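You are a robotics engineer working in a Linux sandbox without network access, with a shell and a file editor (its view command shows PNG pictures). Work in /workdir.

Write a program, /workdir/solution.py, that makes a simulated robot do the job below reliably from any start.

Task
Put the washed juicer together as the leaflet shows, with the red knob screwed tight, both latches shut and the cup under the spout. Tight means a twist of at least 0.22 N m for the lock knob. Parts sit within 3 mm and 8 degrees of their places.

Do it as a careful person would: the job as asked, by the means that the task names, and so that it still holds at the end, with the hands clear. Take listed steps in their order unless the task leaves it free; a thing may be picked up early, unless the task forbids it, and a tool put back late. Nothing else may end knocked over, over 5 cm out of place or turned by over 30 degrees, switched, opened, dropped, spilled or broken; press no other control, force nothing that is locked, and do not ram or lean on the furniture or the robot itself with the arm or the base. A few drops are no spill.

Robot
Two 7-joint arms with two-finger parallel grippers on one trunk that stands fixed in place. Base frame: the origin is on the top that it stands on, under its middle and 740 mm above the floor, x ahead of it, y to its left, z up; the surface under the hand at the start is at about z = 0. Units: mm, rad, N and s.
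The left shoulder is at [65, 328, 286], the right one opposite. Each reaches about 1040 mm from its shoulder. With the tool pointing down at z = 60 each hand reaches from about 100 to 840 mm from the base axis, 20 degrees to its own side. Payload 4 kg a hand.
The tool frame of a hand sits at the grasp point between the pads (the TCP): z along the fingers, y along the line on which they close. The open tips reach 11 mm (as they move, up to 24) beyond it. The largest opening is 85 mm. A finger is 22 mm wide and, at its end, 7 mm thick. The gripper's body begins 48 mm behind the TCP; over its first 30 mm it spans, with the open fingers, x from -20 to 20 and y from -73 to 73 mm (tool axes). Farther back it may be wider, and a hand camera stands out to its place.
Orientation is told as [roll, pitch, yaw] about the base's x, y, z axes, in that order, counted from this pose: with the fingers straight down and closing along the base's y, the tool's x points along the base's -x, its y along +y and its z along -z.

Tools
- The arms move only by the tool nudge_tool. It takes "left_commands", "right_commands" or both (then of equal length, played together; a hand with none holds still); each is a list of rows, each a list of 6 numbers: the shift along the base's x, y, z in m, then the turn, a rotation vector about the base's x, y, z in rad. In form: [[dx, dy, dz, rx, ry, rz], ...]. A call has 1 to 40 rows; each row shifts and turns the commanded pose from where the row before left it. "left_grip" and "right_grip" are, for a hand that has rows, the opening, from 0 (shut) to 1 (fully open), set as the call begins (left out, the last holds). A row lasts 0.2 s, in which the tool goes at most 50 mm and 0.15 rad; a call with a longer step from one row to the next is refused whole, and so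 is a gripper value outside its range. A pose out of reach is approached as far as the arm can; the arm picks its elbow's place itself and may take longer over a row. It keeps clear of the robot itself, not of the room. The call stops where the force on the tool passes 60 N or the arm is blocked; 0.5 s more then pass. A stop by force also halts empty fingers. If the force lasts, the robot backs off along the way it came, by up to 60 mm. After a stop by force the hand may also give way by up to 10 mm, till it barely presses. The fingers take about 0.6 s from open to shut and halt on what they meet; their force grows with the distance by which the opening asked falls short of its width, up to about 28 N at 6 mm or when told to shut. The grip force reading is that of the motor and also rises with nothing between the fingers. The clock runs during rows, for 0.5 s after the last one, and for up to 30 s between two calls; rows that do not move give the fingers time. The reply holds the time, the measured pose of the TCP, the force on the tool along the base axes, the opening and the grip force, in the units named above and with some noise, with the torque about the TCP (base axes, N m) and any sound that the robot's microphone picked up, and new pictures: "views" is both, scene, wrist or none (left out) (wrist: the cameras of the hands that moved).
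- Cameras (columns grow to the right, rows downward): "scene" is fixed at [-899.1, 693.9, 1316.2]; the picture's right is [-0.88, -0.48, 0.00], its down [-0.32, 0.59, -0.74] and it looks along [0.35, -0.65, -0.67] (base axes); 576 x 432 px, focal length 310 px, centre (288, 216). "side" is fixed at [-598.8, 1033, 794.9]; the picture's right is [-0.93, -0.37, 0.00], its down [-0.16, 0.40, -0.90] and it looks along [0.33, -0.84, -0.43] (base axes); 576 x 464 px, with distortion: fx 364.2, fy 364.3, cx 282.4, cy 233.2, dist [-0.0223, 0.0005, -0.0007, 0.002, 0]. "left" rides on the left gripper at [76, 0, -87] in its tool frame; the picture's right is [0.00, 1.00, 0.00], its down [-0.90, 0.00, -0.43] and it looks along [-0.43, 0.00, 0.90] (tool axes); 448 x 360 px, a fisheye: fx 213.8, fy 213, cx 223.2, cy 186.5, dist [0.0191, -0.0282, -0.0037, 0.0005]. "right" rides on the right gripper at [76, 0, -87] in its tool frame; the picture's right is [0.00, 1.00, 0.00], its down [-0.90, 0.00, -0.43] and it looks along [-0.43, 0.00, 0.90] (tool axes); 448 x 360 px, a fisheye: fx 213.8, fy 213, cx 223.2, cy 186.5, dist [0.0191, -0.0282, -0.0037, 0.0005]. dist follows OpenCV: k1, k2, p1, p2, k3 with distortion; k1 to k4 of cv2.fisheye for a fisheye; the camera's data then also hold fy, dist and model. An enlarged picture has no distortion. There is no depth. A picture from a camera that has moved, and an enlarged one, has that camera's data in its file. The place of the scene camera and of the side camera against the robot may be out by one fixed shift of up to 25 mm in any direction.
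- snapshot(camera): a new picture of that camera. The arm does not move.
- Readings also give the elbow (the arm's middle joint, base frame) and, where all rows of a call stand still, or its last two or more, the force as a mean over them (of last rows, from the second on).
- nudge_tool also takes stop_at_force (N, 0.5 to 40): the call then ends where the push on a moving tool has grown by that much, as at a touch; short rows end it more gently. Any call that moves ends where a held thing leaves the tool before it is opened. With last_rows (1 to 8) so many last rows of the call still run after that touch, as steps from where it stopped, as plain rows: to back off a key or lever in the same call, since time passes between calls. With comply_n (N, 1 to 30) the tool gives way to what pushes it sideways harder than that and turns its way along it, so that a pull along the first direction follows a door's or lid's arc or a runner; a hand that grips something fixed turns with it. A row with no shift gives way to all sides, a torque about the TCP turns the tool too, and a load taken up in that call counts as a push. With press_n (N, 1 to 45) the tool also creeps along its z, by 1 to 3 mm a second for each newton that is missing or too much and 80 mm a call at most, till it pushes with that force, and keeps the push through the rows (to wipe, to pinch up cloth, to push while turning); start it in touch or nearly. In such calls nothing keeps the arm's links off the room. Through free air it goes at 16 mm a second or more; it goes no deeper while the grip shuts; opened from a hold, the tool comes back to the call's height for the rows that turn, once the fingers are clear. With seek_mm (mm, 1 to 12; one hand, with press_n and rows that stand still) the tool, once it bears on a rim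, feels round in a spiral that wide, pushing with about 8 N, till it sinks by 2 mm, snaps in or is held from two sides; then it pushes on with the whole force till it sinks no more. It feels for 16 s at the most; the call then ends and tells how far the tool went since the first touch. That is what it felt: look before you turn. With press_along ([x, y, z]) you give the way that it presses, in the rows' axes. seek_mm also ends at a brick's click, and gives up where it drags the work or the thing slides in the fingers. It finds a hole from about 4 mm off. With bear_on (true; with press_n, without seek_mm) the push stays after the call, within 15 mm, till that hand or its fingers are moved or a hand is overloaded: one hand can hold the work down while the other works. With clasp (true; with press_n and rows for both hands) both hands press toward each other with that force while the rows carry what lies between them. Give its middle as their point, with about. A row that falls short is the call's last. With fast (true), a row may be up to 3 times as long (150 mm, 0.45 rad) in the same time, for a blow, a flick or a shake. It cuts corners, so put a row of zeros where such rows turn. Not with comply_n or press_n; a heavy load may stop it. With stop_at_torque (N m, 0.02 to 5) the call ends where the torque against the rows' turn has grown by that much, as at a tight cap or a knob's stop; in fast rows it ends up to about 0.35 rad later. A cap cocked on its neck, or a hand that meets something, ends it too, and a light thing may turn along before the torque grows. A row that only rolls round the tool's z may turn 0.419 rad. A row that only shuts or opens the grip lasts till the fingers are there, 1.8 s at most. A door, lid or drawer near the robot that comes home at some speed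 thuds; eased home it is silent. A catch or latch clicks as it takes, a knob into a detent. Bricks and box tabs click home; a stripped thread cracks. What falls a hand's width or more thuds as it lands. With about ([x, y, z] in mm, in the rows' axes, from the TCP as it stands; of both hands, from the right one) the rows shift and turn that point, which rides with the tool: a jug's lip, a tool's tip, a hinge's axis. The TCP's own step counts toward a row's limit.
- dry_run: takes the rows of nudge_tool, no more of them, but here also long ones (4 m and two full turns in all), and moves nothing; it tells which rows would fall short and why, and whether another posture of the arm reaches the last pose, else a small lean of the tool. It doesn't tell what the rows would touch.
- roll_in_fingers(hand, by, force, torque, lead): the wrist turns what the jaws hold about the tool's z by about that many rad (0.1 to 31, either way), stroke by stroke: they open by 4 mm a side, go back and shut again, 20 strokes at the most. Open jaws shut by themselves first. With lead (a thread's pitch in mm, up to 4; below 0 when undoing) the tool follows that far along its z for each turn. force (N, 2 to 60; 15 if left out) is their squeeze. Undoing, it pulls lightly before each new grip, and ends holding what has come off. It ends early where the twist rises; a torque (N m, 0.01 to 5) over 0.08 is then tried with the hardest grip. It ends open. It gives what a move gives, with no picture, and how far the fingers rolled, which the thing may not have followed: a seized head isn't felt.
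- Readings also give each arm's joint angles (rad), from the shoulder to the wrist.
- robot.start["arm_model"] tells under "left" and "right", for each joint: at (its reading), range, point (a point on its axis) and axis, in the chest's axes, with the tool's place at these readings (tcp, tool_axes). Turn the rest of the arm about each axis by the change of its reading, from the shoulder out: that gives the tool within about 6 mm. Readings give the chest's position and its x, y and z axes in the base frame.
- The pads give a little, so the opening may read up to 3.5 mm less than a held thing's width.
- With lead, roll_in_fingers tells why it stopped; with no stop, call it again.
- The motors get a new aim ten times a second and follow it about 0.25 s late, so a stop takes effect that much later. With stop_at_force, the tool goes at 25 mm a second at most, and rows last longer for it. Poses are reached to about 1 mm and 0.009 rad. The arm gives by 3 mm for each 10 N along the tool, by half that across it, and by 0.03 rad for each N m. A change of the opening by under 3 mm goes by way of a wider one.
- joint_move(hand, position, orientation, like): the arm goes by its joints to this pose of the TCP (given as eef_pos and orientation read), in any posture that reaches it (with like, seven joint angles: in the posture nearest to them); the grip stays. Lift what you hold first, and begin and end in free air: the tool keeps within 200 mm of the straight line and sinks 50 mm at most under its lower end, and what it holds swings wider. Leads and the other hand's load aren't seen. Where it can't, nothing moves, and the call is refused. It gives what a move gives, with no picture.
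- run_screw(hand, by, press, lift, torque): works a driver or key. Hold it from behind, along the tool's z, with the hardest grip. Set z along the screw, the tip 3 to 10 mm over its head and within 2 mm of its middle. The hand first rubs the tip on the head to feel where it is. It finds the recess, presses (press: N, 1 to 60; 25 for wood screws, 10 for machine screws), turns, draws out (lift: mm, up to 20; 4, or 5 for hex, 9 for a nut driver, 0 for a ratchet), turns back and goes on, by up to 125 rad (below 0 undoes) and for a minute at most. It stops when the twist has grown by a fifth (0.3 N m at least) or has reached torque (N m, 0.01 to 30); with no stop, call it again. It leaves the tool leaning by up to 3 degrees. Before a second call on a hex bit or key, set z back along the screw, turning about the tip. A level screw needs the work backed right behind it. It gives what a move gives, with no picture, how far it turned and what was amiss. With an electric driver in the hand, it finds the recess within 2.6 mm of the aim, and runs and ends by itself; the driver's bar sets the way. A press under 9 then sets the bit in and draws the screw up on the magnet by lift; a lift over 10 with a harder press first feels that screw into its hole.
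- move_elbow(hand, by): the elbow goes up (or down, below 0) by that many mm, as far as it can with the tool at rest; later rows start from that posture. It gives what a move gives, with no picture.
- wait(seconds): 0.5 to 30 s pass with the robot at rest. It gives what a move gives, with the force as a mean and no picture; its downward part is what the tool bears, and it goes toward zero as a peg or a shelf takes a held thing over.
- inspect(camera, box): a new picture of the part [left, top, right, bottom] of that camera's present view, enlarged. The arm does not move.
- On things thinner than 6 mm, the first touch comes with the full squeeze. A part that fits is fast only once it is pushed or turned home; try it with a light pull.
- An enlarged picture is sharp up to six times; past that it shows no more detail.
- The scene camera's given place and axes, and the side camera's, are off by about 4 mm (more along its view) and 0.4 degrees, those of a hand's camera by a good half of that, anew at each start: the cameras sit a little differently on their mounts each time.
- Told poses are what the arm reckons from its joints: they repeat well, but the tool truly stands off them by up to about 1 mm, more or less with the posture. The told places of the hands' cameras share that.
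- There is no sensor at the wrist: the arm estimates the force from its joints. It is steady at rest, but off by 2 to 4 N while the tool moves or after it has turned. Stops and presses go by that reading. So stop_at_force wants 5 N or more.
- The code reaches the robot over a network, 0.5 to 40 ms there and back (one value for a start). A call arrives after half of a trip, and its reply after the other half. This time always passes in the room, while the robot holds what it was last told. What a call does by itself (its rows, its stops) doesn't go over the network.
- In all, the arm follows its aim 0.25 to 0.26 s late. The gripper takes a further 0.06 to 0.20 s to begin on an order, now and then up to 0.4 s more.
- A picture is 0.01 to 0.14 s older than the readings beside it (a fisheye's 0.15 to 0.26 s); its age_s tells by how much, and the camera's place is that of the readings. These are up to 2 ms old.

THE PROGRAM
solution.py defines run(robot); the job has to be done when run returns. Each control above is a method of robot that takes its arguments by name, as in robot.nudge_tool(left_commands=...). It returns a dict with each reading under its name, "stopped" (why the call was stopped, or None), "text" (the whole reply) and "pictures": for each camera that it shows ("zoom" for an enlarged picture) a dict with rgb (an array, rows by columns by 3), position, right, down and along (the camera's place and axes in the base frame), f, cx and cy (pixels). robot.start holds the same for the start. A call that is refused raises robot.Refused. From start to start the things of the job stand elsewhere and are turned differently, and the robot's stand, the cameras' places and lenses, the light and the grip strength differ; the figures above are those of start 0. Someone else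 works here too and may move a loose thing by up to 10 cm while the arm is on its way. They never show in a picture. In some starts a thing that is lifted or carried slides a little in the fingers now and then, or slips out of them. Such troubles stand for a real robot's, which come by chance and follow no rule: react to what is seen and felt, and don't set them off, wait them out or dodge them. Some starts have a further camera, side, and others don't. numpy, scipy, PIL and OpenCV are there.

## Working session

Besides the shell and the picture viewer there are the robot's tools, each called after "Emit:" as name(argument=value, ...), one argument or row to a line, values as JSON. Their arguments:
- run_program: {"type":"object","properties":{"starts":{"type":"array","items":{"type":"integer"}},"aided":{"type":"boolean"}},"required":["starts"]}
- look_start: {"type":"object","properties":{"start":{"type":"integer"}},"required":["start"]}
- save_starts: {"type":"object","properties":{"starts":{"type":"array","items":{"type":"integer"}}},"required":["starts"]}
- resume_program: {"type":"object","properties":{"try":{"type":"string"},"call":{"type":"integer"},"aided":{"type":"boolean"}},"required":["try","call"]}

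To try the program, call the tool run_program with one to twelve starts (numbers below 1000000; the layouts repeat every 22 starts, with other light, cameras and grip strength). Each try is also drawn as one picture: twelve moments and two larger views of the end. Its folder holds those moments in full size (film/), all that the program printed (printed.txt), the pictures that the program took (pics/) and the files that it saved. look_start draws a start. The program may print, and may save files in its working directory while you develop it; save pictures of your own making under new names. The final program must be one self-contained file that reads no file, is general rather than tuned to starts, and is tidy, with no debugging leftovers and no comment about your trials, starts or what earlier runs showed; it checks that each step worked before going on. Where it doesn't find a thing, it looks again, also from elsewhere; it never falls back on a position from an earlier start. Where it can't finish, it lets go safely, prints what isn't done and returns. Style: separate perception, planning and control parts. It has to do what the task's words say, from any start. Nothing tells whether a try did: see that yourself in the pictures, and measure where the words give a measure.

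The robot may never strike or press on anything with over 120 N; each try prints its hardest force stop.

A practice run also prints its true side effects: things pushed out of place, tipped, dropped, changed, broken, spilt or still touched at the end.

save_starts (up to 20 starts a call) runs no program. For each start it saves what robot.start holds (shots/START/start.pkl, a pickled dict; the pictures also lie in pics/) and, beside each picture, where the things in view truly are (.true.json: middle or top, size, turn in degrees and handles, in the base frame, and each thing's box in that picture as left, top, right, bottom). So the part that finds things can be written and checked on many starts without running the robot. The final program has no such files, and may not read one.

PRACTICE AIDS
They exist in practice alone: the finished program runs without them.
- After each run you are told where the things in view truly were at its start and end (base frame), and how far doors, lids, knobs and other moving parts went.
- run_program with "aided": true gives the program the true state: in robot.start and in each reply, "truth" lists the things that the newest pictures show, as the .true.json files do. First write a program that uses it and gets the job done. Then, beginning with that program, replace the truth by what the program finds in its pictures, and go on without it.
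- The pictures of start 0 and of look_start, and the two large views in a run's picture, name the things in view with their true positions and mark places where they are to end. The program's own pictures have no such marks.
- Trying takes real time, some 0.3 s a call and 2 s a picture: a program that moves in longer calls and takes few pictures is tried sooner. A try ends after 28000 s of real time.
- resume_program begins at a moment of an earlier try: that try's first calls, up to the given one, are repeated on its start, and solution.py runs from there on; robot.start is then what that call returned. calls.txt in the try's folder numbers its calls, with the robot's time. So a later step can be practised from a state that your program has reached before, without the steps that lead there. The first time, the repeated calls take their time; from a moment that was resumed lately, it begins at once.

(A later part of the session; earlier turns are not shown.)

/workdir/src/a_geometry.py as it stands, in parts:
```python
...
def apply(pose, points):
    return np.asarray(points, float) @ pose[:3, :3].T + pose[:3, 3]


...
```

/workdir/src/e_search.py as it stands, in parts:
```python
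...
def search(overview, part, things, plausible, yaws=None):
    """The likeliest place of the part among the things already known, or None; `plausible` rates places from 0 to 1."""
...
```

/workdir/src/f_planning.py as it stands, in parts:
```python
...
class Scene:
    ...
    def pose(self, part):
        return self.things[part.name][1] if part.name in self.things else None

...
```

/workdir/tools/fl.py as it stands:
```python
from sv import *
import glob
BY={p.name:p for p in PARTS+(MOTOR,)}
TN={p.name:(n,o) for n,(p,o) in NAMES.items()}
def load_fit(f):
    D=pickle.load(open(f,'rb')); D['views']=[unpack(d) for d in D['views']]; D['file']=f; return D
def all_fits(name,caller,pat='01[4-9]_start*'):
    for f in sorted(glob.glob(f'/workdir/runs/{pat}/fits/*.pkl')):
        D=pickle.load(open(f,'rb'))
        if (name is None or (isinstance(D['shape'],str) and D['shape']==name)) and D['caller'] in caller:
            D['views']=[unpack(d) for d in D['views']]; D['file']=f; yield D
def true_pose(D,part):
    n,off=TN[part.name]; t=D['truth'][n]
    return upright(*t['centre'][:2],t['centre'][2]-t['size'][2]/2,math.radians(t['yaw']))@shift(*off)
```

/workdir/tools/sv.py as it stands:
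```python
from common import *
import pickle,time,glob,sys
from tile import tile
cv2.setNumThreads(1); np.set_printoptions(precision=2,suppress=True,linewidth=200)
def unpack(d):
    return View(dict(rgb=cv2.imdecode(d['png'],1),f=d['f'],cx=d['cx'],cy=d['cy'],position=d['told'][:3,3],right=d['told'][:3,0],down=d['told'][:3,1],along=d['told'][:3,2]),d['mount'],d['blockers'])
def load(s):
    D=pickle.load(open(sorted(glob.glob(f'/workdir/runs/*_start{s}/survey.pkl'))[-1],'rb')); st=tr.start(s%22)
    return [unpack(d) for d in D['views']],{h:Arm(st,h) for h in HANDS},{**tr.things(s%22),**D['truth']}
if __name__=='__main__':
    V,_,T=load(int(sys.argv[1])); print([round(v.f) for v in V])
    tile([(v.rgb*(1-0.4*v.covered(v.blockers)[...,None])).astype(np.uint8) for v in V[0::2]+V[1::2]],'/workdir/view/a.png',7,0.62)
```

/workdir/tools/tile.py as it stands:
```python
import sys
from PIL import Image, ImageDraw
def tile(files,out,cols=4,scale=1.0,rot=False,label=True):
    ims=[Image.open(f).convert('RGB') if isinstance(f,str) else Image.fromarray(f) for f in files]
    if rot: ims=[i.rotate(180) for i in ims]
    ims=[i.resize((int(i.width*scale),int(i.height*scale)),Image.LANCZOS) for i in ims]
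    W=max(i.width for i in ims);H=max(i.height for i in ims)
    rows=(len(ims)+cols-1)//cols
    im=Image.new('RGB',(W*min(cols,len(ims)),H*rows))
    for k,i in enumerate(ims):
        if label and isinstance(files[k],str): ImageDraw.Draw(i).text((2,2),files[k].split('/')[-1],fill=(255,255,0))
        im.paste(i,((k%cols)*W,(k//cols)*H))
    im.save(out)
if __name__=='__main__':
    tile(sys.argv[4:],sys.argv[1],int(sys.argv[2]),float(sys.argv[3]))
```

View /workdir/view/a.png

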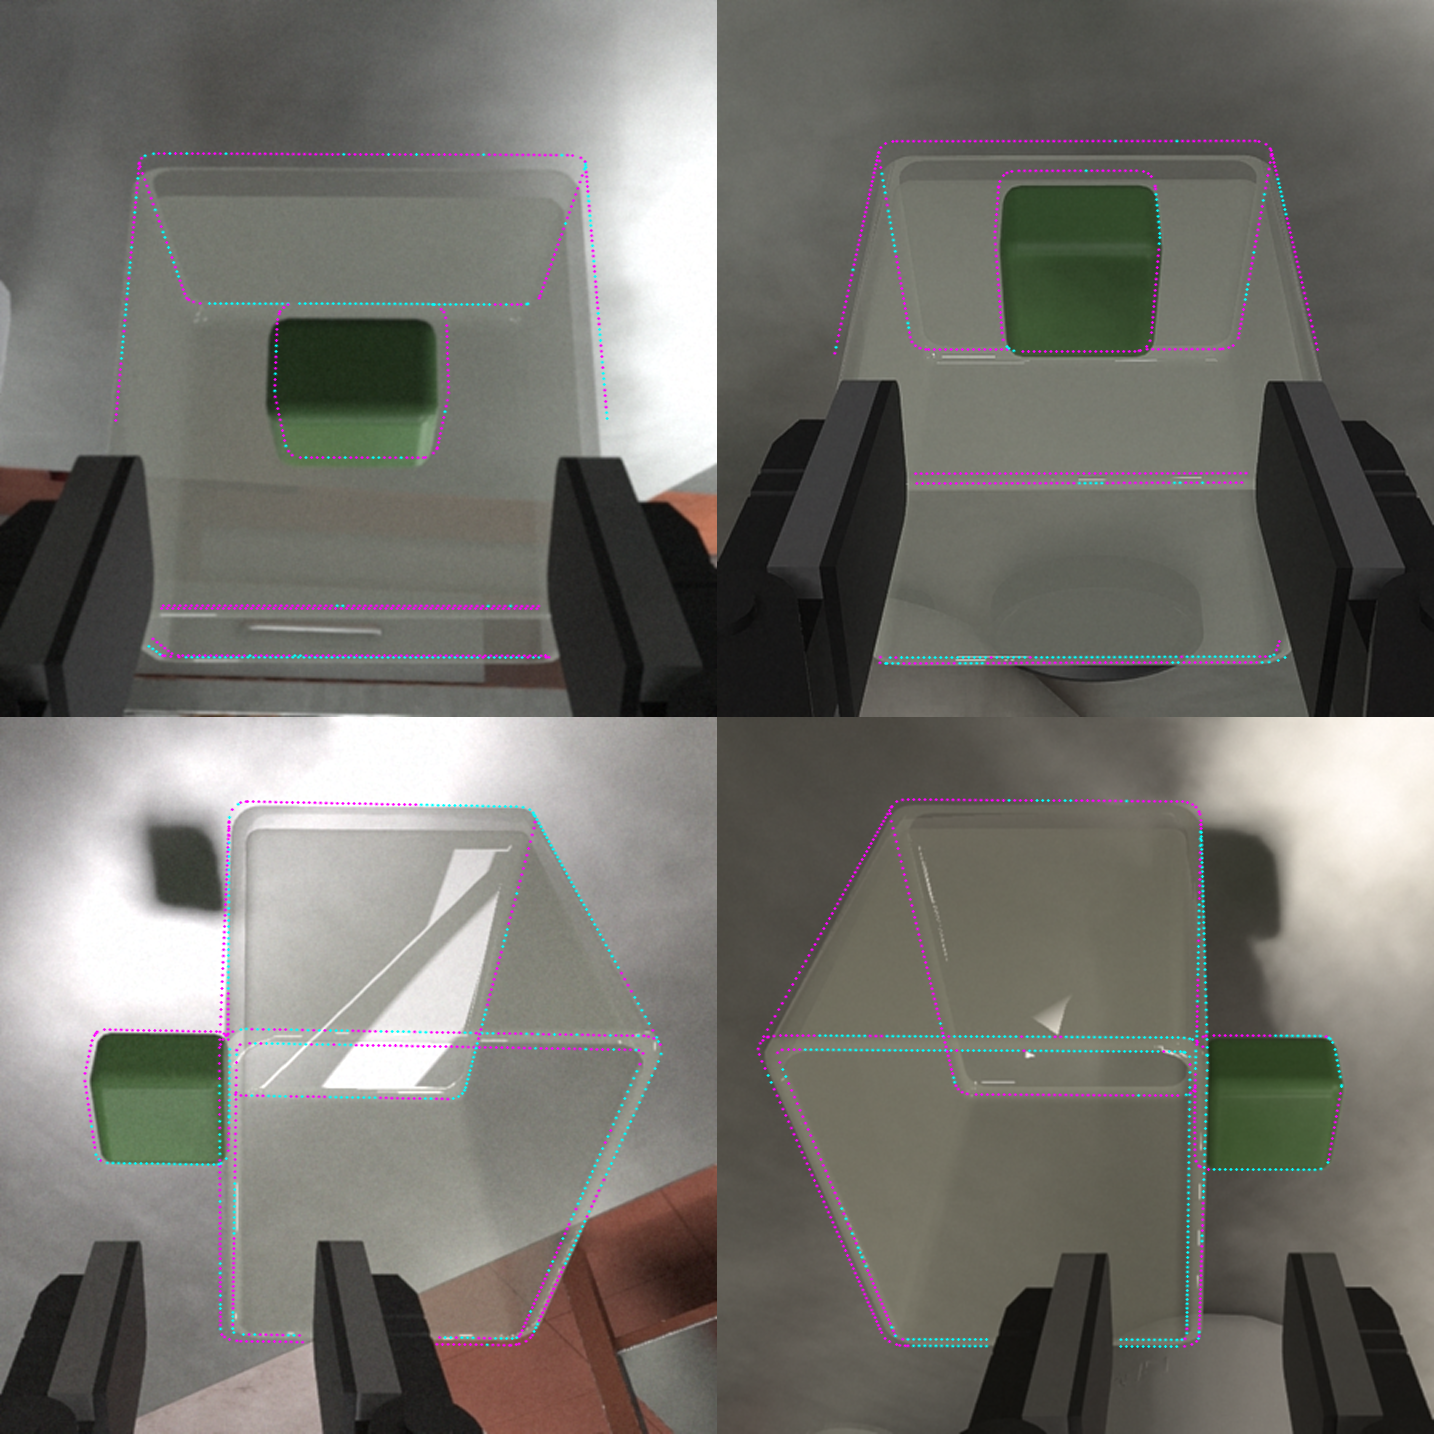

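```bash
cd /workdir; for d in runs/014_start* runs/015_start*; do echo "$d $(grep -E "calibrated" $d/log.txt | sed -E 's/.*calibrated (\w+) .* s(0\.[0-9]+) n0 (err\[[^]]*\]).*age[0-9]+/\1 s\2 \3/' | tr '\n' '|')"; done | cut -c1-260; cat > /tmp/t.py <<'E'
import sys; sys.path.insert(0,'/workdir/tools')
from fl import *
import re
for d in sorted(glob.glob('/workdir/runs/01[45]_start*')):
    L=[l for l in open(d+'/log.txt') if l.startswith('[')]
    out=[]
    for a,b in zip(L,L[1:]):
        if ' sight ' in a and ' shut ' in b:
            n=int(re.search(r'#(\d+)',a)[1]); D=load_fit(f'{d}/fits/{n:03d}.pkl'); 
            if not isinstance(D['shape'],str): continue
            p=BY[D['shape']]; e=apply(D['result'][0],p.middle)-apply(true_pose(D,p),p.middle)
            if not p.period or p.period<6: e=D['result'][0][:3,3]-true_pose(D,p)[:3,3]
            out.append((D['shape'][:4],D['views'][0].pose[:3,:3].T@e))
    if out: print(d[-11:],' '.join(f'{n}({e[0]:.1f},{e[1]:.1f},{e[2]:.1f})' for n,e in out))
E
python3 /tmp/t.py
```

```text
runs/014_start0 right s0.86 err[ 0.12 -0.59 -0.06] [ 2.57  3.32 -6.02] [ 0.35 -0.21 -0.07]|left s0.80 err[1.47 0.42 0.13] [-0.24 -0.85  3.68] [0.05 0.22 0.17]|
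runs/014_start14 
runs/014_start19 right s0.88 err[-0.17  0.7   0.09] [2.11 0.05 6.17] [-0.04  0.05 -0.05]|left s0.99 err[ 0.34  0.64 -0.05] [-0.54  2.9  -1.93] [ 0.23 -0.02  0.22]|
runs/014_start21 
runs/015_start22 right s0.86 err[ 0.8   0.4  -0.16] [ 1.85  1.01 -1.51] [ 0.17  0.11 -0.08]|left s0.78 err[ 0.15 -0.89 -0.91] [-3.89 -0.02  0.03] [0.27 0.29 0.23]|
runs/015_start23 right s0.83 err[-0.43 -0.27 -0.01] [0.3  4.95 0.59] [ 0.08  0.06 -0.06]|left s0.83 err[-1.1   0.5   0.31] [ 0.38  0.94 -0.2 ] [0.14 0.06 0.02]|
runs/015_start25 right s0.84 err[ 0.63 -0.47  0.03] [ 2.5  -0.67  2.2 ] [0.06 0.13 0.09]|
runs/015_start30 right s0.88 err[-1.21  0.23  0.07] [-1.07 -0.35  4.43] [-0.18  0.02  0.05]|left s0.66 err[-0.98  0.53 -0.08] [ 4.58 -2.21 -2.34] [ 0.03 -0.73 -0.4 ]|
runs/015_start32 right s0.87 err[-0.61  0.08  0.03] [-0.36 -0.62 -1.55] [ 0.35 -0.    0.05]|left s0.86 err[-0.45 -0.3   0.14] [ 0.55 -3.13  7.96] [-0.01  0.08  0.09]|
runs/015_start33 right s0.86 err[ 0.76 -0.64  0.07] [-1.7  -1.86 -1.02] [-0.07  0.1   0.13]|left s0.83 err[ 1.37 -0.    0.74] [-0.11  0.64  2.29] [-0.14  0.01  0.01]|
runs/015_start35 right s0.84 err[ 0.77 -0.29 -0.07] [ 2.02  0.07 -3.12] [-0.    0.19  0.07]|left s0.85 err[ 0.73 -1.07  0.29] [-1.95  1.07  0.91] [ 0.04 -0.06  0.01]|
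runs/015_start36 right s0.87 err[0.63 0.04 0.01] [-0.79 -2.46  0.51] [-0.01  0.07  0.05]|left s0.77 err[ 0.47 -0.25 -0.55] [-0.74 -0.1  -4.64] [ 0.12 -0.19 -0.06]|
runs/015_start40 right s0.88 err[-0.46  1.15 -0.03] [-1.39 -0.41 -2.15] [0.25 0.17 0.04]|
runs/015_start43 right s0.87 err[ 0.77  0.64 -0.06] [ 0.08  0.31 -3.54] [-0.11 -0.06  0.09]|
/014_start0 pulp(0.3,-0.4,0.4) cup(1.1,-1.0,-1.2) bowl(-0.5,-0.6,0.8) spou(0.1,0.8,-0.3) spou(-0.3,-0.1,0.6) seal(0.9,-0.0,0.9) coup(43.6,-31.9,-20.4) coup(-1.8,0.1,0.8) bask(-1.0,0.3,-0.1) lock(0.1,0.5,2.2) lock(0.6,0.2,1.1) lock(0.4,-0.2,1.2) lock(0.6,0.1,1.2) lock(0.6,0.8,1.7) lock(1.0,0.6,1.2) lock(0.1,-0.3,0.8)
014_start19 pulp(-2.0,-0.4,2.1) cup(-1.5,0.8,0.4) bowl(-2.3,1.0,1.3) spou(-0.7,-0.9,-0.5) seal(1.3,-0.5,0.6) coup(0.8,0.8,0.8) bask(0.6,0.7,1.4) lock(-1.8,-0.1,0.6) lock(-0.8,-0.3,-0.3) lock(-1.1,-0.6,1.2) lock(-1.8,-0.2,0.7) lock(-1.0,-0.2,0.7) lock(-1.4,0.2,1.2) lock(-0.9,-0.5,1.0) lock(-0.7,-0.8,1.4)
015_start22 pulp(1.2,-0.0,2.1) cup(0.7,-0.2,1.2) bowl(0.7,-0.7,0.4) spou(0.0,-1.1,-0.7) seal(-0.5,0.7,0.8) coup(-0.3,-0.9,-0.7) bask(1.5,0.2,2.5)
015_start23 pulp(0.4,1.0,2.2) cup(0.1,0.3,2.0) bowl(0.7,-0.4,1.2) spou(0.3,0.4,0.6) seal(-0.2,-0.1,0.3) coup(1.1,0.4,0.1) bask(-0.3,1.8,2.0) lock(0.7,1.1,1.0) lock(-0.2,0.4,0.9) cove(0.1,0.4,-0.8) feed(-0.1,0.2,0.7) push(-0.6,1.0,1.0) push(0.4,-0.4,-1.3)
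015_start25 pulp(-0.5,1.0,0.1) pulp(1.1,-0.2,1.3) cup(0.8,-0.4,-0.5) bowl(0.7,-0.6,0.7) spou(0.9,-0.0,0.4) seal(0.4,0.7,1.1) coup(0.1,-0.0,0.6) bask(-0.7,0.3,0.9) lock(-0.2,-0.2,1.4) cove(-0.0,0.4,0.7) feed(-0.1,0.6,0.4) push(-0.2,0.9,0.4)
015_start30 pulp(-0.0,1.6,1.9) pulp(0.6,1.4,-0.7) cup(0.4,-0.5,0.4) bowl(-0.2,0.6,-0.1) spou(-0.5,-0.6,-0.1) seal(0.4,-0.4,-0.2) coup(0.2,-0.2,-0.4) bask(0.5,1.1,0.0) lock(-0.1,1.5,1.7) lock(-0.3,0.8,2.0) cove(-1.2,-0.3,0.5) feed(-0.7,0.5,0.9) push(-0.3,0.1,-1.3)
015_start32 pulp(1.2,-0.1,1.3) pulp(-0.4,1.4,0.3) cup(-0.9,-1.2,-0.0)
015_start33 pulp(0.5,0.2,1.1) cup(-0.8,0.0,-0.5) bowl(-0.2,-0.3,0.8) spou(-1.8,-0.7,0.7) seal(0.8,0.5,0.7) coup(1.2,-1.8,0.5) bask(0.6,0.5,2.1) lock(-0.5,0.5,0.3) cove(-1.2,-0.7,-0.2) feed(0.5,1.1,0.8) push(0.6,1.8,2.0)
015_start35 pulp(-0.1,2.4,4.7)
015_start36 pulp(-1.4,0.5,1.4) cup(0.6,-0.1,-0.3) cup(0.4,1.8,8.8) bowl(-1.5,-0.6,0.3) spou(-0.4,-0.1,0.1) seal(-0.3,-0.4,-0.4) coup(1.0,-0.9,0.1) bask(-1.0,-0.7,2.4) lock(0.2,-0.7,0.7) cove(-0.4,-1.0,1.4) feed(-0.5,-1.2,1.8) push(-0.7,-1.1,-0.4)
015_start40 pulp(0.6,2.2,2.7)
015_start43 pulp(-0.4,1.3,2.4) cup(-0.7,0.8,-0.2)
```

```bash
cd /workdir; cat > solution.py <<'E'
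import cv2, numpy as np
S=[0.0]*6
def run(robot):
    def g(w,n=1):
        r=robot.nudge_tool(right_commands=[S]*n,right_grip=w/85); return r
    for w in (60,57,56,55,54,53,52,51):
        g(70); r=g(w); a=(r['right_width'],r['right_grip_force']); r=robot.nudge_tool(right_commands=[S]*4)
        z=robot.inspect(camera='right',box=[144,130,303,291])['pictures']['zoom']['rgb']
        cv2.imwrite(f'w{w}a.png',np.asarray(z)[...,::-1])
        r2=robot.nudge_tool(right_commands=[[0,0,.004,0,0,0]])
        z=robot.inspect(camera='right',box=[144,130,303,291])['pictures']['zoom']['rgb']
        cv2.imwrite(f'w{w}b.png',np.asarray(z)[...,::-1])
        robot.nudge_tool(right_commands=[[0,0,-.004,0,0,0]])
        print(w,a,r['right_width'],r['right_grip_force'],r['heard'] if 'heard' in r else '',r2['right_width'],r2['stopped'])
    g(82)
    z=robot.inspect(camera='right',box=[144,130,303,291])['pictures']['zoom']['rgb']
    cv2.imwrite(f'w00a.png',np.asarray(z)[...,::-1])
    robot.nudge_tool(right_commands=[[0,0,.03,0,0,0]]*3)
E
```

```text
(no output)
```

Emit:
resume_program(
  try="015_start43",
  call=102,
)

```text
start 43: the program ran to its end; ended at 222 s after 59 calls; force stops 0; side effects: none; picture: runs/016_start43/film.png
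truly, at the start (base frame, mm): juicer motor unit middle [395.0, -686.0, 72.0], turned -98.0 degrees; pulp drawer middle [129.0, -1021.0, 39.0], turned -160.0 degrees; juice bowl middle [422.0, -965.0, 23.0], turned -90.0 degrees; seal collar middle [193.0, -389.0, 8.0], turned 69.0 degrees; drive coupling middle [210.0, -558.0, 8.0], turned 83.0 degrees; mesh basket middle [391.0, -466.0, 19.0], turned -7.0 degrees; juicer cover middle [399.0, -289.0, 40.0], turned -79.0 degrees; feed dish middle [167.0, -702.0, 15.0], turned 44.0 degrees; food pusher middle [84.0, -514.0, 43.0], turned 85.0 degrees; spout tip middle [177.0, -321.0, 13.0], turned -16.0 degrees; tasting cup middle [233.0, -887.0, 40.0], turned -147.0 degrees; lock knob middle [154.0, -820.0, 11.0], turned -149.0 degrees; left lid latch middle [383.0, -539.0, 106.0], turned to 30.0 degrees (shut 0.0, open 30.0); right lid latch middle [352.0, -770.0, 106.0], turned to 30.0 degrees (shut 0.0, open 30.0); cane mill leaflet middle [647.0, 100.0, 133.0], turned -90.0 degrees; cane trough middle [500.0, -50.0, 12.0], turned -90.0 degrees
truly, at the end (base frame, mm): juicer motor unit middle [395.0, -686.0, 72.0], turned -98.0 degrees; pulp drawer middle [311.0, -646.0, 49.0], turned -98.0 degrees; juice bowl middle [422.0, -965.0, 23.0], turned -90.0 degrees; seal collar middle [193.0, -389.0, 8.0], turned 69.0 degrees; drive coupling middle [210.0, -558.0, 8.0], turned 83.0 degrees; mesh basket middle [391.0, -466.0, 19.0], turned -7.0 degrees; juicer cover middle [399.0, -289.0, 40.0], turned -79.0 degrees; feed dish middle [167.0, -702.0, 15.0], turned 44.0 degrees; food pusher middle [84.0, -514.0, 43.0], turned 85.0 degrees; spout tip middle [177.0, -321.0, 13.0], turned -16.0 degrees; tasting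 cup middle [234.0, -888.0, 40.0], turned -146.0 degrees; lock knob middle [154.0, -820.0, 11.0], turned -149.0 degrees; right lid latch middle [352.0, -770.0, 106.0], turned to 30.0 degrees (shut 0.0, open 30.0); white bearing block middle [202.0, 675.0, 26.0], turned -90.0 degrees; black bearing block middle [202.0, 620.0, 18.0], turned -90.0 degrees; left lid latch middle [383.0, -539.0, 106.0], turned to 30.0 degrees (shut 0.0, open 30.0)
truly, parts that move: left lid latch turns from 0 (shut) to 30 (open) degrees: 30 at the start, 30 to 30 on the way, 30 at the end; right lid latch turns from 0 (shut) to 30 (open) degrees: 30 at the start, 30 to 30 on the way, 30 at the end
60 (60.1, 0.0) 60.1 0.0  60.1 None
57 (57.2, 0.1) 57.2 0.1  57.2 None
56 (55.9, 0.1) 55.9 0.1  55.9 None
55 (55.1, 0.8) 55.6 0.7  55.1 None
54 (55.1, 2.7) 55.1 2.1  55.1 None
53 (54.3, 5.6) 54.3 5.7  54.3 None
52 (54.3, 7.5) 54.3 7.6  54.3 None
51 (54.1, 10.7) 54.1 10.9  54.1 None
```

```bash
cd /workdir; python3 tools/tile.py view/a.png 4 0.7 runs/016_start43/w{60a,55b,53b,52b,51a,51b,00a}.png; ls runs/011_start19; grep -v "^      \." runs/011_start19/log.txt | cut -c1-200 | sed -n 12,30p
```

```text
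calls.txt
film
film.png
fits
log.txt
pics
printed.txt
solution.py
[33 t49 c9] aim 5.918 0.052
[35 t51 c9] load pulp drawer #7 at[ 198.9  -288.16  108.62] s0.75 n489 err[-0.16 -0.85 -0.42] yaw0.4 tilt0.2/0 age0
[35 t51 c9]    slid [ 2.77  0.2  -4.06] [-0.   -0.06  0.  ] [4.06 0.08 2.72] 2.800
[37 t51 c10] assembly motor unit #8 at[ 379.05 -305.84   -0.44] s0.73 n1587 err[ 0.1  -0.33 -0.45] yaw0.4 tilt0.2/0 age0
[37 t51 c10] mate motor unit #8 at[ 378.76 -305.48   -0.36] s0.75 n1110 err[-0.1  -0.12 -0.36] yaw0.5 tilt0.3/0 age0
[37 t51 c10] aim 1.091 0.003
[43 t64 c10] in pulp drawer #8 at[ 266.48 -295.67   11.1 ] s0.00 n0 err[-0.17 -1.49  0.19] yaw0.5 tilt0.4/1 age0 [-0.17 -1.11  2.38] [-7.5  0.3 -1. ] None
[44 t66 c10] pressed pulp drawer #8 at[ 266.36 -295.8    10.89] s0.00 n0 err[-0.15 -0.61  0.03] yaw0.4 tilt0.6/1 age0 [ 0.03 -1.21  2.28] [-8.8  1.7 -0.9] None
[48 t69 c10] check pulp drawer #9 at[ 266.55 -295.66   10.45] s0.86 n457 err[-0.01 -0.98  0.56] yaw-0.8 tilt0.8/0 age0 [ 1.   -0.66  1.5 ]
[48 t69 c11] plan cup Pick(hand='right', grasp=np.int64(50), opening=82, lift=array([ 23.42, -38.42,  77.94])) [-0.25  0.43 -0.87] 58 [[  0.26  -0.43 110.  ]] 74 True
[51 t75 c11] sight cup #10 at[ 128.1  -451.67    0.11] s0.86 n398 err[0.04 1.52 0.11] yaw0.0 tilt0.3/0 age0
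[54 t76 c11] sight cup #11 at[ 127.6  -450.9     0.28] s0.77 n467 err[-0.42  2.25  0.28] yaw0.0 tilt0.2/0 age0
[58 t82 c11] shut 52.900 58
[60 t84 c12] load cup #12 at[ 145.78 -480.88   74.57] s0.69 n357 err[-5.71  9.12 -2.45] yaw0.0 tilt1.6/0 age0
[60 t84 c12]    slid [-4.6   8.67 -2.94] [ 0.   -0.02 -0.01] [-5.57  0.08  6.73] 52.900
[63 t88 c12] load cup #13 at[ 370.01 -419.99  114.92] s0.74 n391 err[-2.92  8.36 -2.08] yaw0.0 tilt0.5/1 age0
[63 t88 c12]    slid [-2.96  6.13 -2.34] [ 0.   -0.02  0.01] [-3.41 -0.4   4.77] 52.900
[65 t88 c13] assembly motor unit #14 at[ 378.05 -302.77   -0.56] s0.64 n970 err[-1.05  2.69 -0.67] yaw0.1 tilt0.4/0 age0
[65 t88 c14] mate motor unit #14 at[ 378.13 -302.7    -0.59] s0.65 n785 err[-0.92  2.7  -0.68] yaw0.1 tilt0.4/0 age0
```

View /workdir/view/a.png

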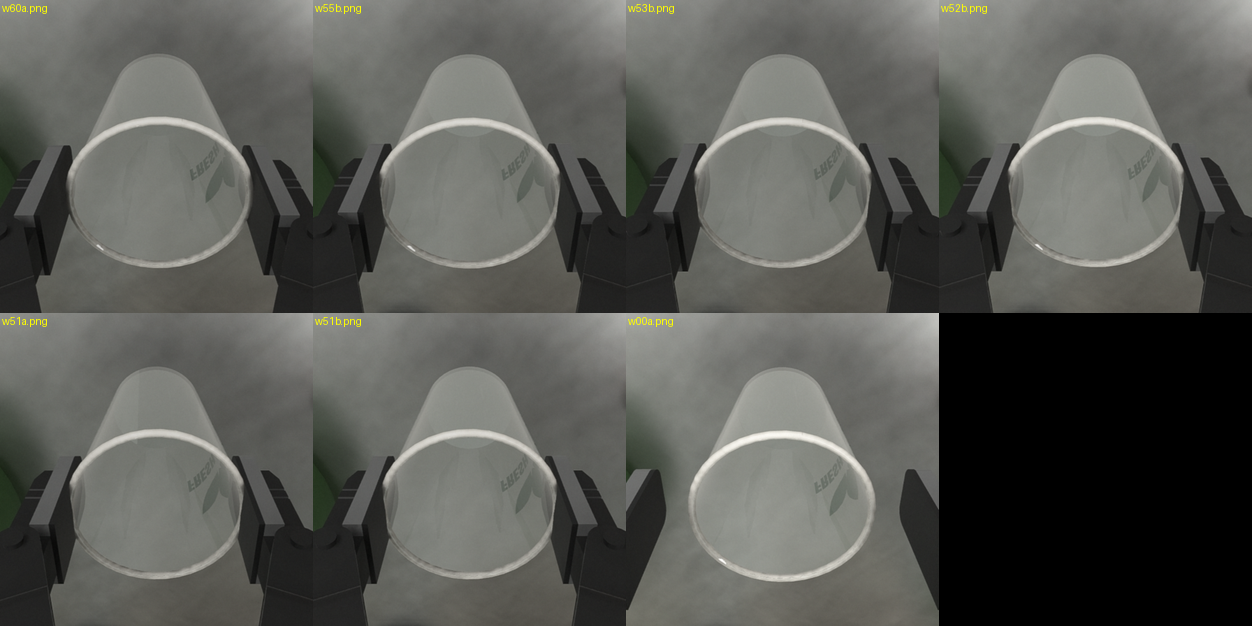

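```bash
cd /workdir; cat > tools/ctx.sh <<'E'
#!/bin/bash
# ctx.sh RUN pattern before after [nth]
n=$(grep -n -E "$2" /workdir/runs/$1/log.txt | grep -v TRUTH | sed -n "${5:-1}p" | cut -d: -f1)
sed -n "$((n-$3>0?n-$3:1)),$((n+$4))p" /workdir/runs/$1/log.txt | grep -v -E "inspect|^TRUTH" | sed -E "s/\{\"(left|right) joints allow[^]]*\],? ?//; s/'(left|right)_commands': //; s/'hand': //; s/, 'like': \[[^]]*\]//; s/nudge_tool //; s/ T\[[^]]*\]//; s/ +/ /g" | cut -c1-${W:-230}
E
chmod +x tools/ctx.sh; tools/ctx.sh 015_start33 MISHAP 10 8; echo; tools/ctx.sh 015_start36 MISHAP 6 1;  tools/ctx.sh 015_start36 MISHAP 6 1 2; echo; tools/ctx.sh 015_start30 MISHAP 8 1
```

```text
[356 t778 c145] sight pusher #80 at[-15.44 104.72 -0.04] s0.60 n542 err[-2.48 -1.3 -0.04] yaw0.0 tilt0.1/0 age0
 . 357 t778.8 {'1rows sum[-0.93, 0.68, 1.4, 0.01, -0.01, 0.0]'} p[ -3.3 107.5 124. ] F[-1. -2.4 -1.6] w51.9 q[ 1.13 0.68 -0.56 1.71 0.01 0.91 -1.34] }
 . 358 t781.1 {'9rows sum[-12.88, -2.98, -35.81, 0.0, 0.01, -0.0]', 'stop_at_force': 10} p[-15.8 104.1 88. ] F[2.2 1.5 1.4] w51.9 q[ 1.16 0.74 -0.54 1.76 0.02 0.8 -1.35] }
 . 359 t782.7 {'1rows sum[0.0, 0.0, 0.0, 0.0, 0.0, 0.0]', 'right_grip': 0.0} p[-15.8 104.2 88. ] F[1.3 1.9 2. ] w28.0 q[ 1.16 0.74 -0.54 1.76 0.02 0.8 -1.35] }
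[359 t783 c145] shut 28.000 28
 . 360 t784.6 {'7rows sum[31.0, 8.73, 89.46, -0.0, -0.0, -0.0]'} p[ 15.2 113.2 177.5] F[ 0.5 0.2 -0.2] w28.0 q[ 1.09 0.61 -0.57 1.62 -0.03 1.07 -1.31] }
[361 t785 c146] load pusher #81 at[ 16.64 113.27 89.38] s0.61 n463 err[-1.46 -1.8 -0.62] yaw0.0 tilt0.2/0 age0 slid [ 0.34 0.38 -0.24] [-0. 0.15 0.18] 28.000
 . 362 t788.7 joint_move {'right', 'position': [330.94, -145.07, 359.93], 'orientation': [-0.0, -0.35, 2.07]} p[ 328.3 -135.7 354.7] F[1.5 0.3 2.3] w0.0 q[ 0.26 0.07 -0.04 1.7 -0.35 1.47 -1.28] {'stopped': 'stopped (right hand): t
[362 t789 c146] MISHAP the pusher slipped out of the fingers
 . 363 t789.6 {'1rows sum[0.0, 0.0, 0.0, 0.0, 0.0, 0.0]', 'right_grip': 0.12} p[ 328.2 -135.5 354.7] F[ 0.9 -0.2 3.1] w9.9 q[ 0.26 0.07 -0.04 1.7 -0.35 1.47 -1.28] }
 . 364 t790.9 {'4rows sum[0.0, 0.0, 25.0, 0.0, 0.0, 0.0]'} p[ 328.3 -135.4 379.9] F[0.3 1.9 0.1] w9.9 q[ 0.26 0.06 -0.04 1.62 -0.35 1.54 -1.31] }
 . 365 t792.0 {'3rows sum[0.0, 0.0, 45.0, 0.0, 0.0, 0.0]'} p[ 328. -135.7 424.3] F[-0.5 1.5 -1.1] w9.9 q[ 0.26 0.06 -0.04 1.49 -0.35 1.67 -1.35] }
 . 366 t796.0 joint_move {'right', 'position': [328.3, 24.3, 400.0], 'orientation': [0.0, 0.0, 1.57]} p[328.1 24.3 399.6] F[-0.7 -0.1 0.6] w9.9 q[ 0.91 0.32 -0.01 1.18 0.01 1.65 -2.49] {}
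 . 367 t797.3 {'1rows sum[0.0, 0.0, 0.0, 0.0, 0.0, 0.0]', 'right_grip': 1.0} p[328. 24.2 400. ] F[0.9 2.1 0.8] w85.3 q[ 0.91 0.32 -0.01 1.18 0. 1.65 -2.49] }
 . 368 t798.0 {'1rows sum[0.0, 0.0, 0.0, 0.0, 0.0, 0.0]'} p[328. 24.2 400. ] F[1. 1.9 0.8] w85.3 q[ 0.91 0.32 -0.01 1.18 0. 1.65 -2.49] }

[92 t176 c66] assembly motor unit #13 at[ 415.62 -188.26 0.44] s0.82 n1091 err[ 0.58 -0.07 0.35] yaw0.1 tilt0.1/0 age0
[92 t176 c66] mate motor unit #13 at[ 415.66 -188.19 0.46] s0.84 n1233 err[ 0.61 -0.06 0.35] yaw0.1 tilt0.2/0 age0
[92 t176 c66] aim 1.256 0.002
 . 93 t180.8 {'6rows sum[0.17, 1.2, -100.11, -0.0, -0.0, 0.0]'} p[ 421.7 -292.7 104.3] F[ 3.1 -1.8 14.6] w58.1 q[0.27 0.47 0.05 2.03 0.21 0.72 0.94] }
 . 94 t182.0 {'1rows sum[-3.93, 0.0, -6.21, 0.0, 0.02, 0.0]'} p[ 422. -293.1 102. ] F[ 7.1 -3.1 20.3] w59.2 q[0.27 0.48 0.05 2.03 0.21 0.71 0.94] }
 . 95 t182.8 {'1rows sum[-4.23, 0.4, -3.91, 0.0, 0.02, 0.0]'} p[ 420.6 -292.2 101.2] F[11.6 -4. 24.7] w60.7 q[0.27 0.48 0.04 2.03 0.21 0.71 0.94] }
[95 t183 c66] MISHAP the right hand falls short of its aim
[95 t183 c69] NO WAY; swinging
 . 93 t180.8 {'6rows sum[0.17, 1.2, -100.11, -0.0, -0.0, 0.0]'} p[ 421.7 -292.7 104.3] F[ 3.1 -1.8 14.6] w58.1 q[0.27 0.47 0.05 2.03 0.21 0.72 0.94] }
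 . 94 t182.0 {'1rows sum[-3.93, 0.0, -6.21, 0.0, 0.02, 0.0]'} p[ 422. -293.1 102. ] F[ 7.1 -3.1 20.3] w59.2 q[0.27 0.48 0.05 2.03 0.21 0.71 0.94] }
 . 95 t182.8 {'1rows sum[-4.23, 0.4, -3.91, 0.0, 0.02, 0.0]'} p[ 420.6 -292.2 101.2] F[11.6 -4. 24.7] w60.7 q[0.27 0.48 0.04 2.03 0.21 0.71 0.94] }
[95 t183 c66] MISHAP the right hand falls short of its aim
[95 t183 c69] NO WAY; swinging
 . 96 t186.9 {'10rows sum[0.0, 0.0, 258.8, 0.0, 0.0, 0.0]'} p[ 412.8 -291.5 108. ] F[1.4 0.2 0.3] w70.0 q[0.26 0.46 0.03 2.02 0.21 0.76 0.95] {'stopped': 'stopped in row 3 (right hand): the held thing left the tool; the commanded 
[96 t187 c69] MISHAP the cup slipped out of the fingers
 . 97 t187.9 {'1rows sum[0.0, 0.0, 0.0, 0.0, 0.0, 0.0]', 'right_grip': 0.94} p[ 412.5 -290.8 108.2] F[ 1.2 -0.2 -2.4] w80.1 q[0.26 0.47 0.03 2.02 0.21 0.76 0.95] }

[282 t492 c127] assembly motor unit #57 at[ 410.83 -280.4 0.59] s0.79 n723 err[-1.74 0.11 0.61] yaw-0.1 tilt0.2/0 age0
[282 t492 c127] check basket #58 at[ 410.65 -280.54 117.66] s0.86 n907 err[-0.39 0.59 -0.34] yaw0.5 tilt0.4/0 age0 [-0.55 -0.37 -0.9 ] 1.067 0.007
[282 t492 c128] plan lock knob Pick(hand='left', grasp=np.int64(180), opening=52, lift=array([33.59, 33.59, 82.27])) [-0.35 -0.35 -0.87] 28 [array([ 0., 0., 70.])] 44 False
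[282 t492 c128] NO WAY; swinging
 . 283 t496.7 {'6rows sum[0.0, 0.0, 127.9, 0.0, 0.0, 0.0]'} p[ 373.6 -239.9 359.8] F[-2.9 0.7 -0.4] w20.0 q[ 1.1 0.46 -0.07 1.23 0.26 0.95 1.14] }
 . 284 joint_move {'left', 'position': [157.08, -433.47, 360.0], 'orientation': [0.0, -0.52, -2.36]} REFUSED it found no way there; nothing moved
[284 t497 c128] MISHAP the left hand finds no way
 . 285 t497.7 {'1rows sum[0.0, 0.0, 0.0, 0.0, 0.0, 0.0]', 'left_grip': 0.35} p[ 373.4 -240.2 358.8] F[-2.7 0.7 -0.5] w30.0 q[ 1.1 0.46 -0.07 1.24 0.26 0.94 1.14] }
```

```bash
cd /workdir; grep -v "^      \." runs/015_start23/log.txt | grep -v TRUTH | awk '/plan pusher/{f=1} f{print}' | cut -c1-200 | head -44; echo; grep -E " (assembly|calibrated) " runs/015_start25/log.txt | sed -E 's/assembly motor unit//' | cut -c1-60 | awk '{printf "%s | ", $0} NR%3==0{print ""}'
```

```text
[371 t821 c164] plan pusher Pick(hand='right', grasp=np.int64(64), opening=44, lift=array([ 11.66, -11.66,  93.56])) [-0.12  0.12 -0.98] 28 [[ 0.03 -0.06 85.  ]] 44 True
[374 t837 c165] sight pusher #84 at[ 50.76 213.47   1.01] s0.55 n524 err[ 0.71 -0.43  1.01] yaw0.0 tilt0.1/0 age0
[376 t839 c165] sight pusher #85 at[ 49.45 215.36  -0.24] s0.54 n556 err[-0.53  1.27 -0.24] yaw0.0 tilt0.1/0 age0
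[380 t844 c165] shut 27.600 28
[382 t846 c166] load pusher #86 at[ 61.31 202.8   92.49] s0.63 n421 err[-0.93  1.38 -0.51] yaw0.0 tilt0.8/0 age0 slid [-0.16 -0.43  0.8 ] [-0.16  0.34  0.28] 27.600
[385 t852 c167] load pusher #87 at[ 321.02 -248.67  248.97] s0.61 n442 err[-0.29  0.01  0.95] yaw0.0 tilt2.0/0 age0 slid [ 2.69 -0.49 -2.13] [-0.17 -1.37  0.59] 27.600
[387 t852 c170] assembly motor unit #88 at[ 320.64 -247.44   -0.04] s0.60 n780 err[-0.08  1.29 -0.22] yaw-0.3 tilt0.3/0 age0
[387 t852 c170] mate cover #88 at[ 320.63 -247.68  133.07] s0.69 n698 err[-0.27  0.41 -1.04] yaw0.5 tilt0.2/0 age0
[387 t852 c170] aim 4.949 0.035
[389 t857 c171] load pusher #89 at[ 320.55 -247.93  245.92] s0.59 n431 err[-0.35  0.18  1.92] yaw0.0 tilt0.2/2 age0 slid [ 2.78 -0.47 -2.42] [-0.06 -1.46  0.85] 27.600
[391 t857 c174] assembly motor unit #90 at[ 320.92 -246.88    0.03] s0.65 n750 err[ 0.4   1.31 -0.04] yaw-0.8 tilt0.1/0 age0
[391 t857 c174] mate cover #90 at[ 320.84 -247.55  133.01] s0.73 n706 err[-0.14  0.14 -1.02] yaw0.1 tilt0.1/0 age0
[391 t857 c174] aim 0.169 0.003
[393 t869 c174] in pusher #90 at[ 321.37 -247.08  164.11] s0.00 n0 err[ 0.26 -0.2   1.11] yaw0.0 tilt0.2/2 age0 [0.29 0.31 3.1 ] [ 0.5 -0.3  1.5] stopped in row 32 (right hand): the force on the tool 
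[394 t870 c174] pressed pusher #90 at[ 321.45 -247.21  164.13] s0.00 n0 err[ 0.2  -0.26  1.13] yaw0.0 tilt0.3/2 age0 [0.09 0.31 3.1 ] [-1.6  0.3  7.7]  
[396 t873 c175] load pusher #91 at[ 321.26 -247.58  242.7 ] s0.58 n428 err[-0.02 -0.6   1.7 ] yaw0.0 tilt0.4/2 age0 slid [ 2.98 -0.2  -2.32] [-0.1  -1.4   1.21] 27.600
[398 t873 c177] assembly motor unit #92 at[ 321.03 -246.86   -0.11] s0.66 n751 err[ 0.51  1.26 -0.15] yaw-0.9 tilt0.0/0 age0
[398 t873 c177] mate cover #92 at[ 320.86 -247.59  132.71] s0.73 n690 err[-0.15  0.09 -1.28] yaw0.1 tilt0.1/0 age0
[398 t873 c177] aim 3.029 0.006
[402 t886 c177] in pusher #92 at[ 321.58 -247.15  163.99] s0.00 n0 err[ 0.45 -0.23  0.99] yaw0.0 tilt0.2/1 age0 [0.45 0.35 3.28] [-1.4 -0.3  1.2] stopped in row 32 (right hand): the force on the tool 
[403 t903 c177] sought [0.45 0.95 2.78] [-5.4 -6.3  7.5]  
[404 t904 c177] pressed pusher #92 at[ 321.24 -246.69  163.48] s0.00 n0 err[ 0.48 -0.63  1.48] yaw0.0 tilt0.3/0 age0 [0.65 0.95 2.78] [-5.3 -6.2  7.3]  
[406 t907 c178] load pusher #93 at[ 321.31 -244.03  243.18] s0.59 n433 err[-0.11  0.17  1.17] yaw0.0 tilt1.3/0 age0 slid [ 3.23  0.1  -2.33] [-0.07 -2.72  1.28] 27.600
[408 t907 c181] assembly motor unit #94 at[ 319.74 -245.96   -0.16] s0.63 n736 err[-0.53  1.89 -0.21] yaw-1.3 tilt0.1/0 age0
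[408 t907 c181] mate cover #94 at[ 319.7  -246.74  132.49] s0.73 n670 err[-1.29  0.74 -1.53] yaw-0.2 tilt0.2/0 age0
[408 t907 c181] aim 3.758 0.023
[412 t920 c181] in pusher #94 at[ 319.73 -247.12  164.15] s0.00 n0 err[-0.34 -0.06  1.15] yaw0.0 tilt0.1/2 age0 [-0.13 -0.2   3.66] [ 1.5 -0.4  1.7] stopped in row 33 (right hand): the force on the to
[413 t937 c181] sought [-1.53 -1.1   3.16] [ 4.3 -2.7  9. ]  
[414 t938 c181] pressed pusher #94 at[ 319.14 -247.55  163.66] s0.00 n0 err[-0.13 -0.6   1.66] yaw0.0 tilt0.4/1 age0 [-1.33 -1.    3.16] [ 5.3 -2.9  7.3]  
[416 t941 c182] load pusher #95 at[ 320.09 -246.67  241.68] s0.63 n432 err[ 0.67 -0.96  1.65] yaw0.0 tilt2.1/0 age0 slid [ 2.72  0.07 -2.25] [ 0.78 -0.47  1.05] 27.600
[418 t941 c184] assembly motor unit #96 at[ 319.53 -246.84   -0.04] s0.66 n729 err[-1.08  1.4  -0.08] yaw-0.8 tilt0.1/0 age0
[418 t941 c184] mate cover #96 at[ 319.34 -247.48  132.63] s0.74 n641 err[-0.71  0.44 -1.33] yaw-0.6 tilt0.1/0 age0
[418 t941 c184] aim 5.167 0.037
[420 t945 c185] load pusher #97 at[ 319.7  -247.82  245.93] s0.67 n430 err[ 1.34 -0.77  0.93] yaw0.0 tilt0.5/2 age0 slid [ 2.67 -0.24 -2.15] [ 0.87 -0.37  0.78] 27.600
[422 t945 c187] assembly motor unit #98 at[ 319.69 -246.83    0.01] s0.63 n737 err[-0.96  1.43 -0.01] yaw-0.7 tilt0.1/0 age0
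[422 t945 c187] mate cover #98 at[ 319.49 -247.55  132.66] s0.73 n642 err[-0.58  0.4  -1.28] yaw-0.6 tilt0.1/0 age0
[422 t945 c187] aim 0.555 0.008
[424 t956 c187] in pusher #98 at[ 321.5  -248.55  164.23] s0.00 n0 err[ 1.34 -1.29  1.23] yaw0.0 tilt0.4/2 age0 [ 1.74 -0.43  3.55] [1.5 0.2 0.2] stopped in row 32 (right hand): the force on the tool 
[425 t973 c187] sought [-0.06 -0.43  2.65] [-0.3  0.9  6.6]  
[426 t975 c187] pressed pusher #98 at[ 320.24 -247.34  163.32] s0.00 n0 err[ 0.9  -0.59  1.31] yaw0.0 tilt0.6/0 age0 [-0.06 -0.43  2.65] [-0.4  0.7  6.4]  
[427 t978 c187] MISHAP the pusher does not go in
[430 t982 c188] load pusher #99 at[432.59 -45.07  67.9 ] s0.66 n419 err[-1.5   0.32 -1.1 ] yaw0.0 tilt0.5/1 age0 slid [ 0.44 -0.45  0.47] [ 0.36 -0.24  0.86] 27.600
[436 t990 c188] sight pusher #100 at[437.36 -45.88   1.17] s0.68 n578 err[-0.05 -0.74  1.17] yaw0.0 tilt0.6/0 age0
[445 t1001 c189] revisit pusher #100 at[436.4  -46.12   0.  ] s0.73 n156 err[-0.6  -1.12  0.  ] yaw0.0 tilt0.0/0 age0

[50 t107 c56] calibrated right motor unit #1 at[ 373.56 -269 | [86 t169 c67]  #11 at[ 373.12 -269.18   -0.41] s0.76 n1622 e | [97 t187 c68]  #12 at[ 372.52 -269.41    0.22] s0.73 n1443 e | 
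[113 t213 c76]  #18 at[ 379.22 -275.49   -0.16] s0.48 n994 e | [117 t217 c78]  #20 at[ 377.77 -272.43    0.24] s0.72 n1035  | [126 t228 c79]  #21 at[ 377.76 -272.43    0.43] s0.72 n892 e | 
[143 t258 c84]  #27 at[ 378.17 -272.62    0.02] s0.94 n164 e | [151 t270 c85]  #28 at[ 377.73 -272.56   -0.05] s0.87 n476 e | [166 t294 c94]  #36 at[ 378.17 -272.78    0.16] s0.74 n1013  | 
[170 t298 c96]  #38 at[ 377.77 -272.8     0.07] s0.76 n993 e | [174 t300 c98]  #40 at[ 377.83 -272.36   -0.19] s0.79 n1084  | [185 t316 c99]  #41 at[ 377.76 -273.14    0.82] s0.76 n797 e | 
[200 t338 c103]  #47 at[ 377.67 -273.24    0.25] s0.84 n768  | [210 t350 c105]  #48 at[ 377.17 -273.52   -0.12] s0.81 n1289 | [228 t371 c108]  #54 at[ 378.06 -273.3     0.29] s0.86 n756  | 
[238 t384 c109]  #55 at[ 377.94 -273.4     0.1 ] s0.86 n837  | [255 t407 c116]  #61 at[ 377.49 -272.82    0.  ] s0.87 n819  | [264 t417 c118]  #62 at[ 377.28 -273.17    0.29] s0.82 n719  | 
[279 t442 c123]  #68 at[ 377.93 -272.92    0.08] s0.72 n690  | [292 t642 c125]  #69 at[ 378.32 -272.95    0.07] s0.78 n475  | [309 t664 c130]  #75 at[ 377.57 -273.41   -0.01] s0.62 n1018 | 
[319 t677 c132]  #76 at[ 377.03 -273.03   -0.02] s0.62 n1046 | [323 t684 c136]  #78 at[ 377.61 -272.43    0.01] s0.68 n148  | [331 t706 c139]  #79 at[ 379.54 -273.87    0.04] s0.69 n67 e | 
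[353 t743 c143]  #84 at[ 377.75 -273.15   -0.01] s0.49 n771  | [362 t753 c145]  #85 at[ 377.11 -272.73   -0.12] s0.60 n739  | [378 t779 c150]  #91 at[ 377.56 -273.23    0.43] s0.69 n781  | 
[388 t797 c152]  #92 at[ 377.36 -273.08    0.4 ] s0.79 n567  | [396 t808 c155]  #95 at[ 377.67 -273.21    0.49] s0.74 n784  | [407 t843 c157]  #96 at[ 376.59 -272.9     0.6 ] s0.80 n524  | 
```

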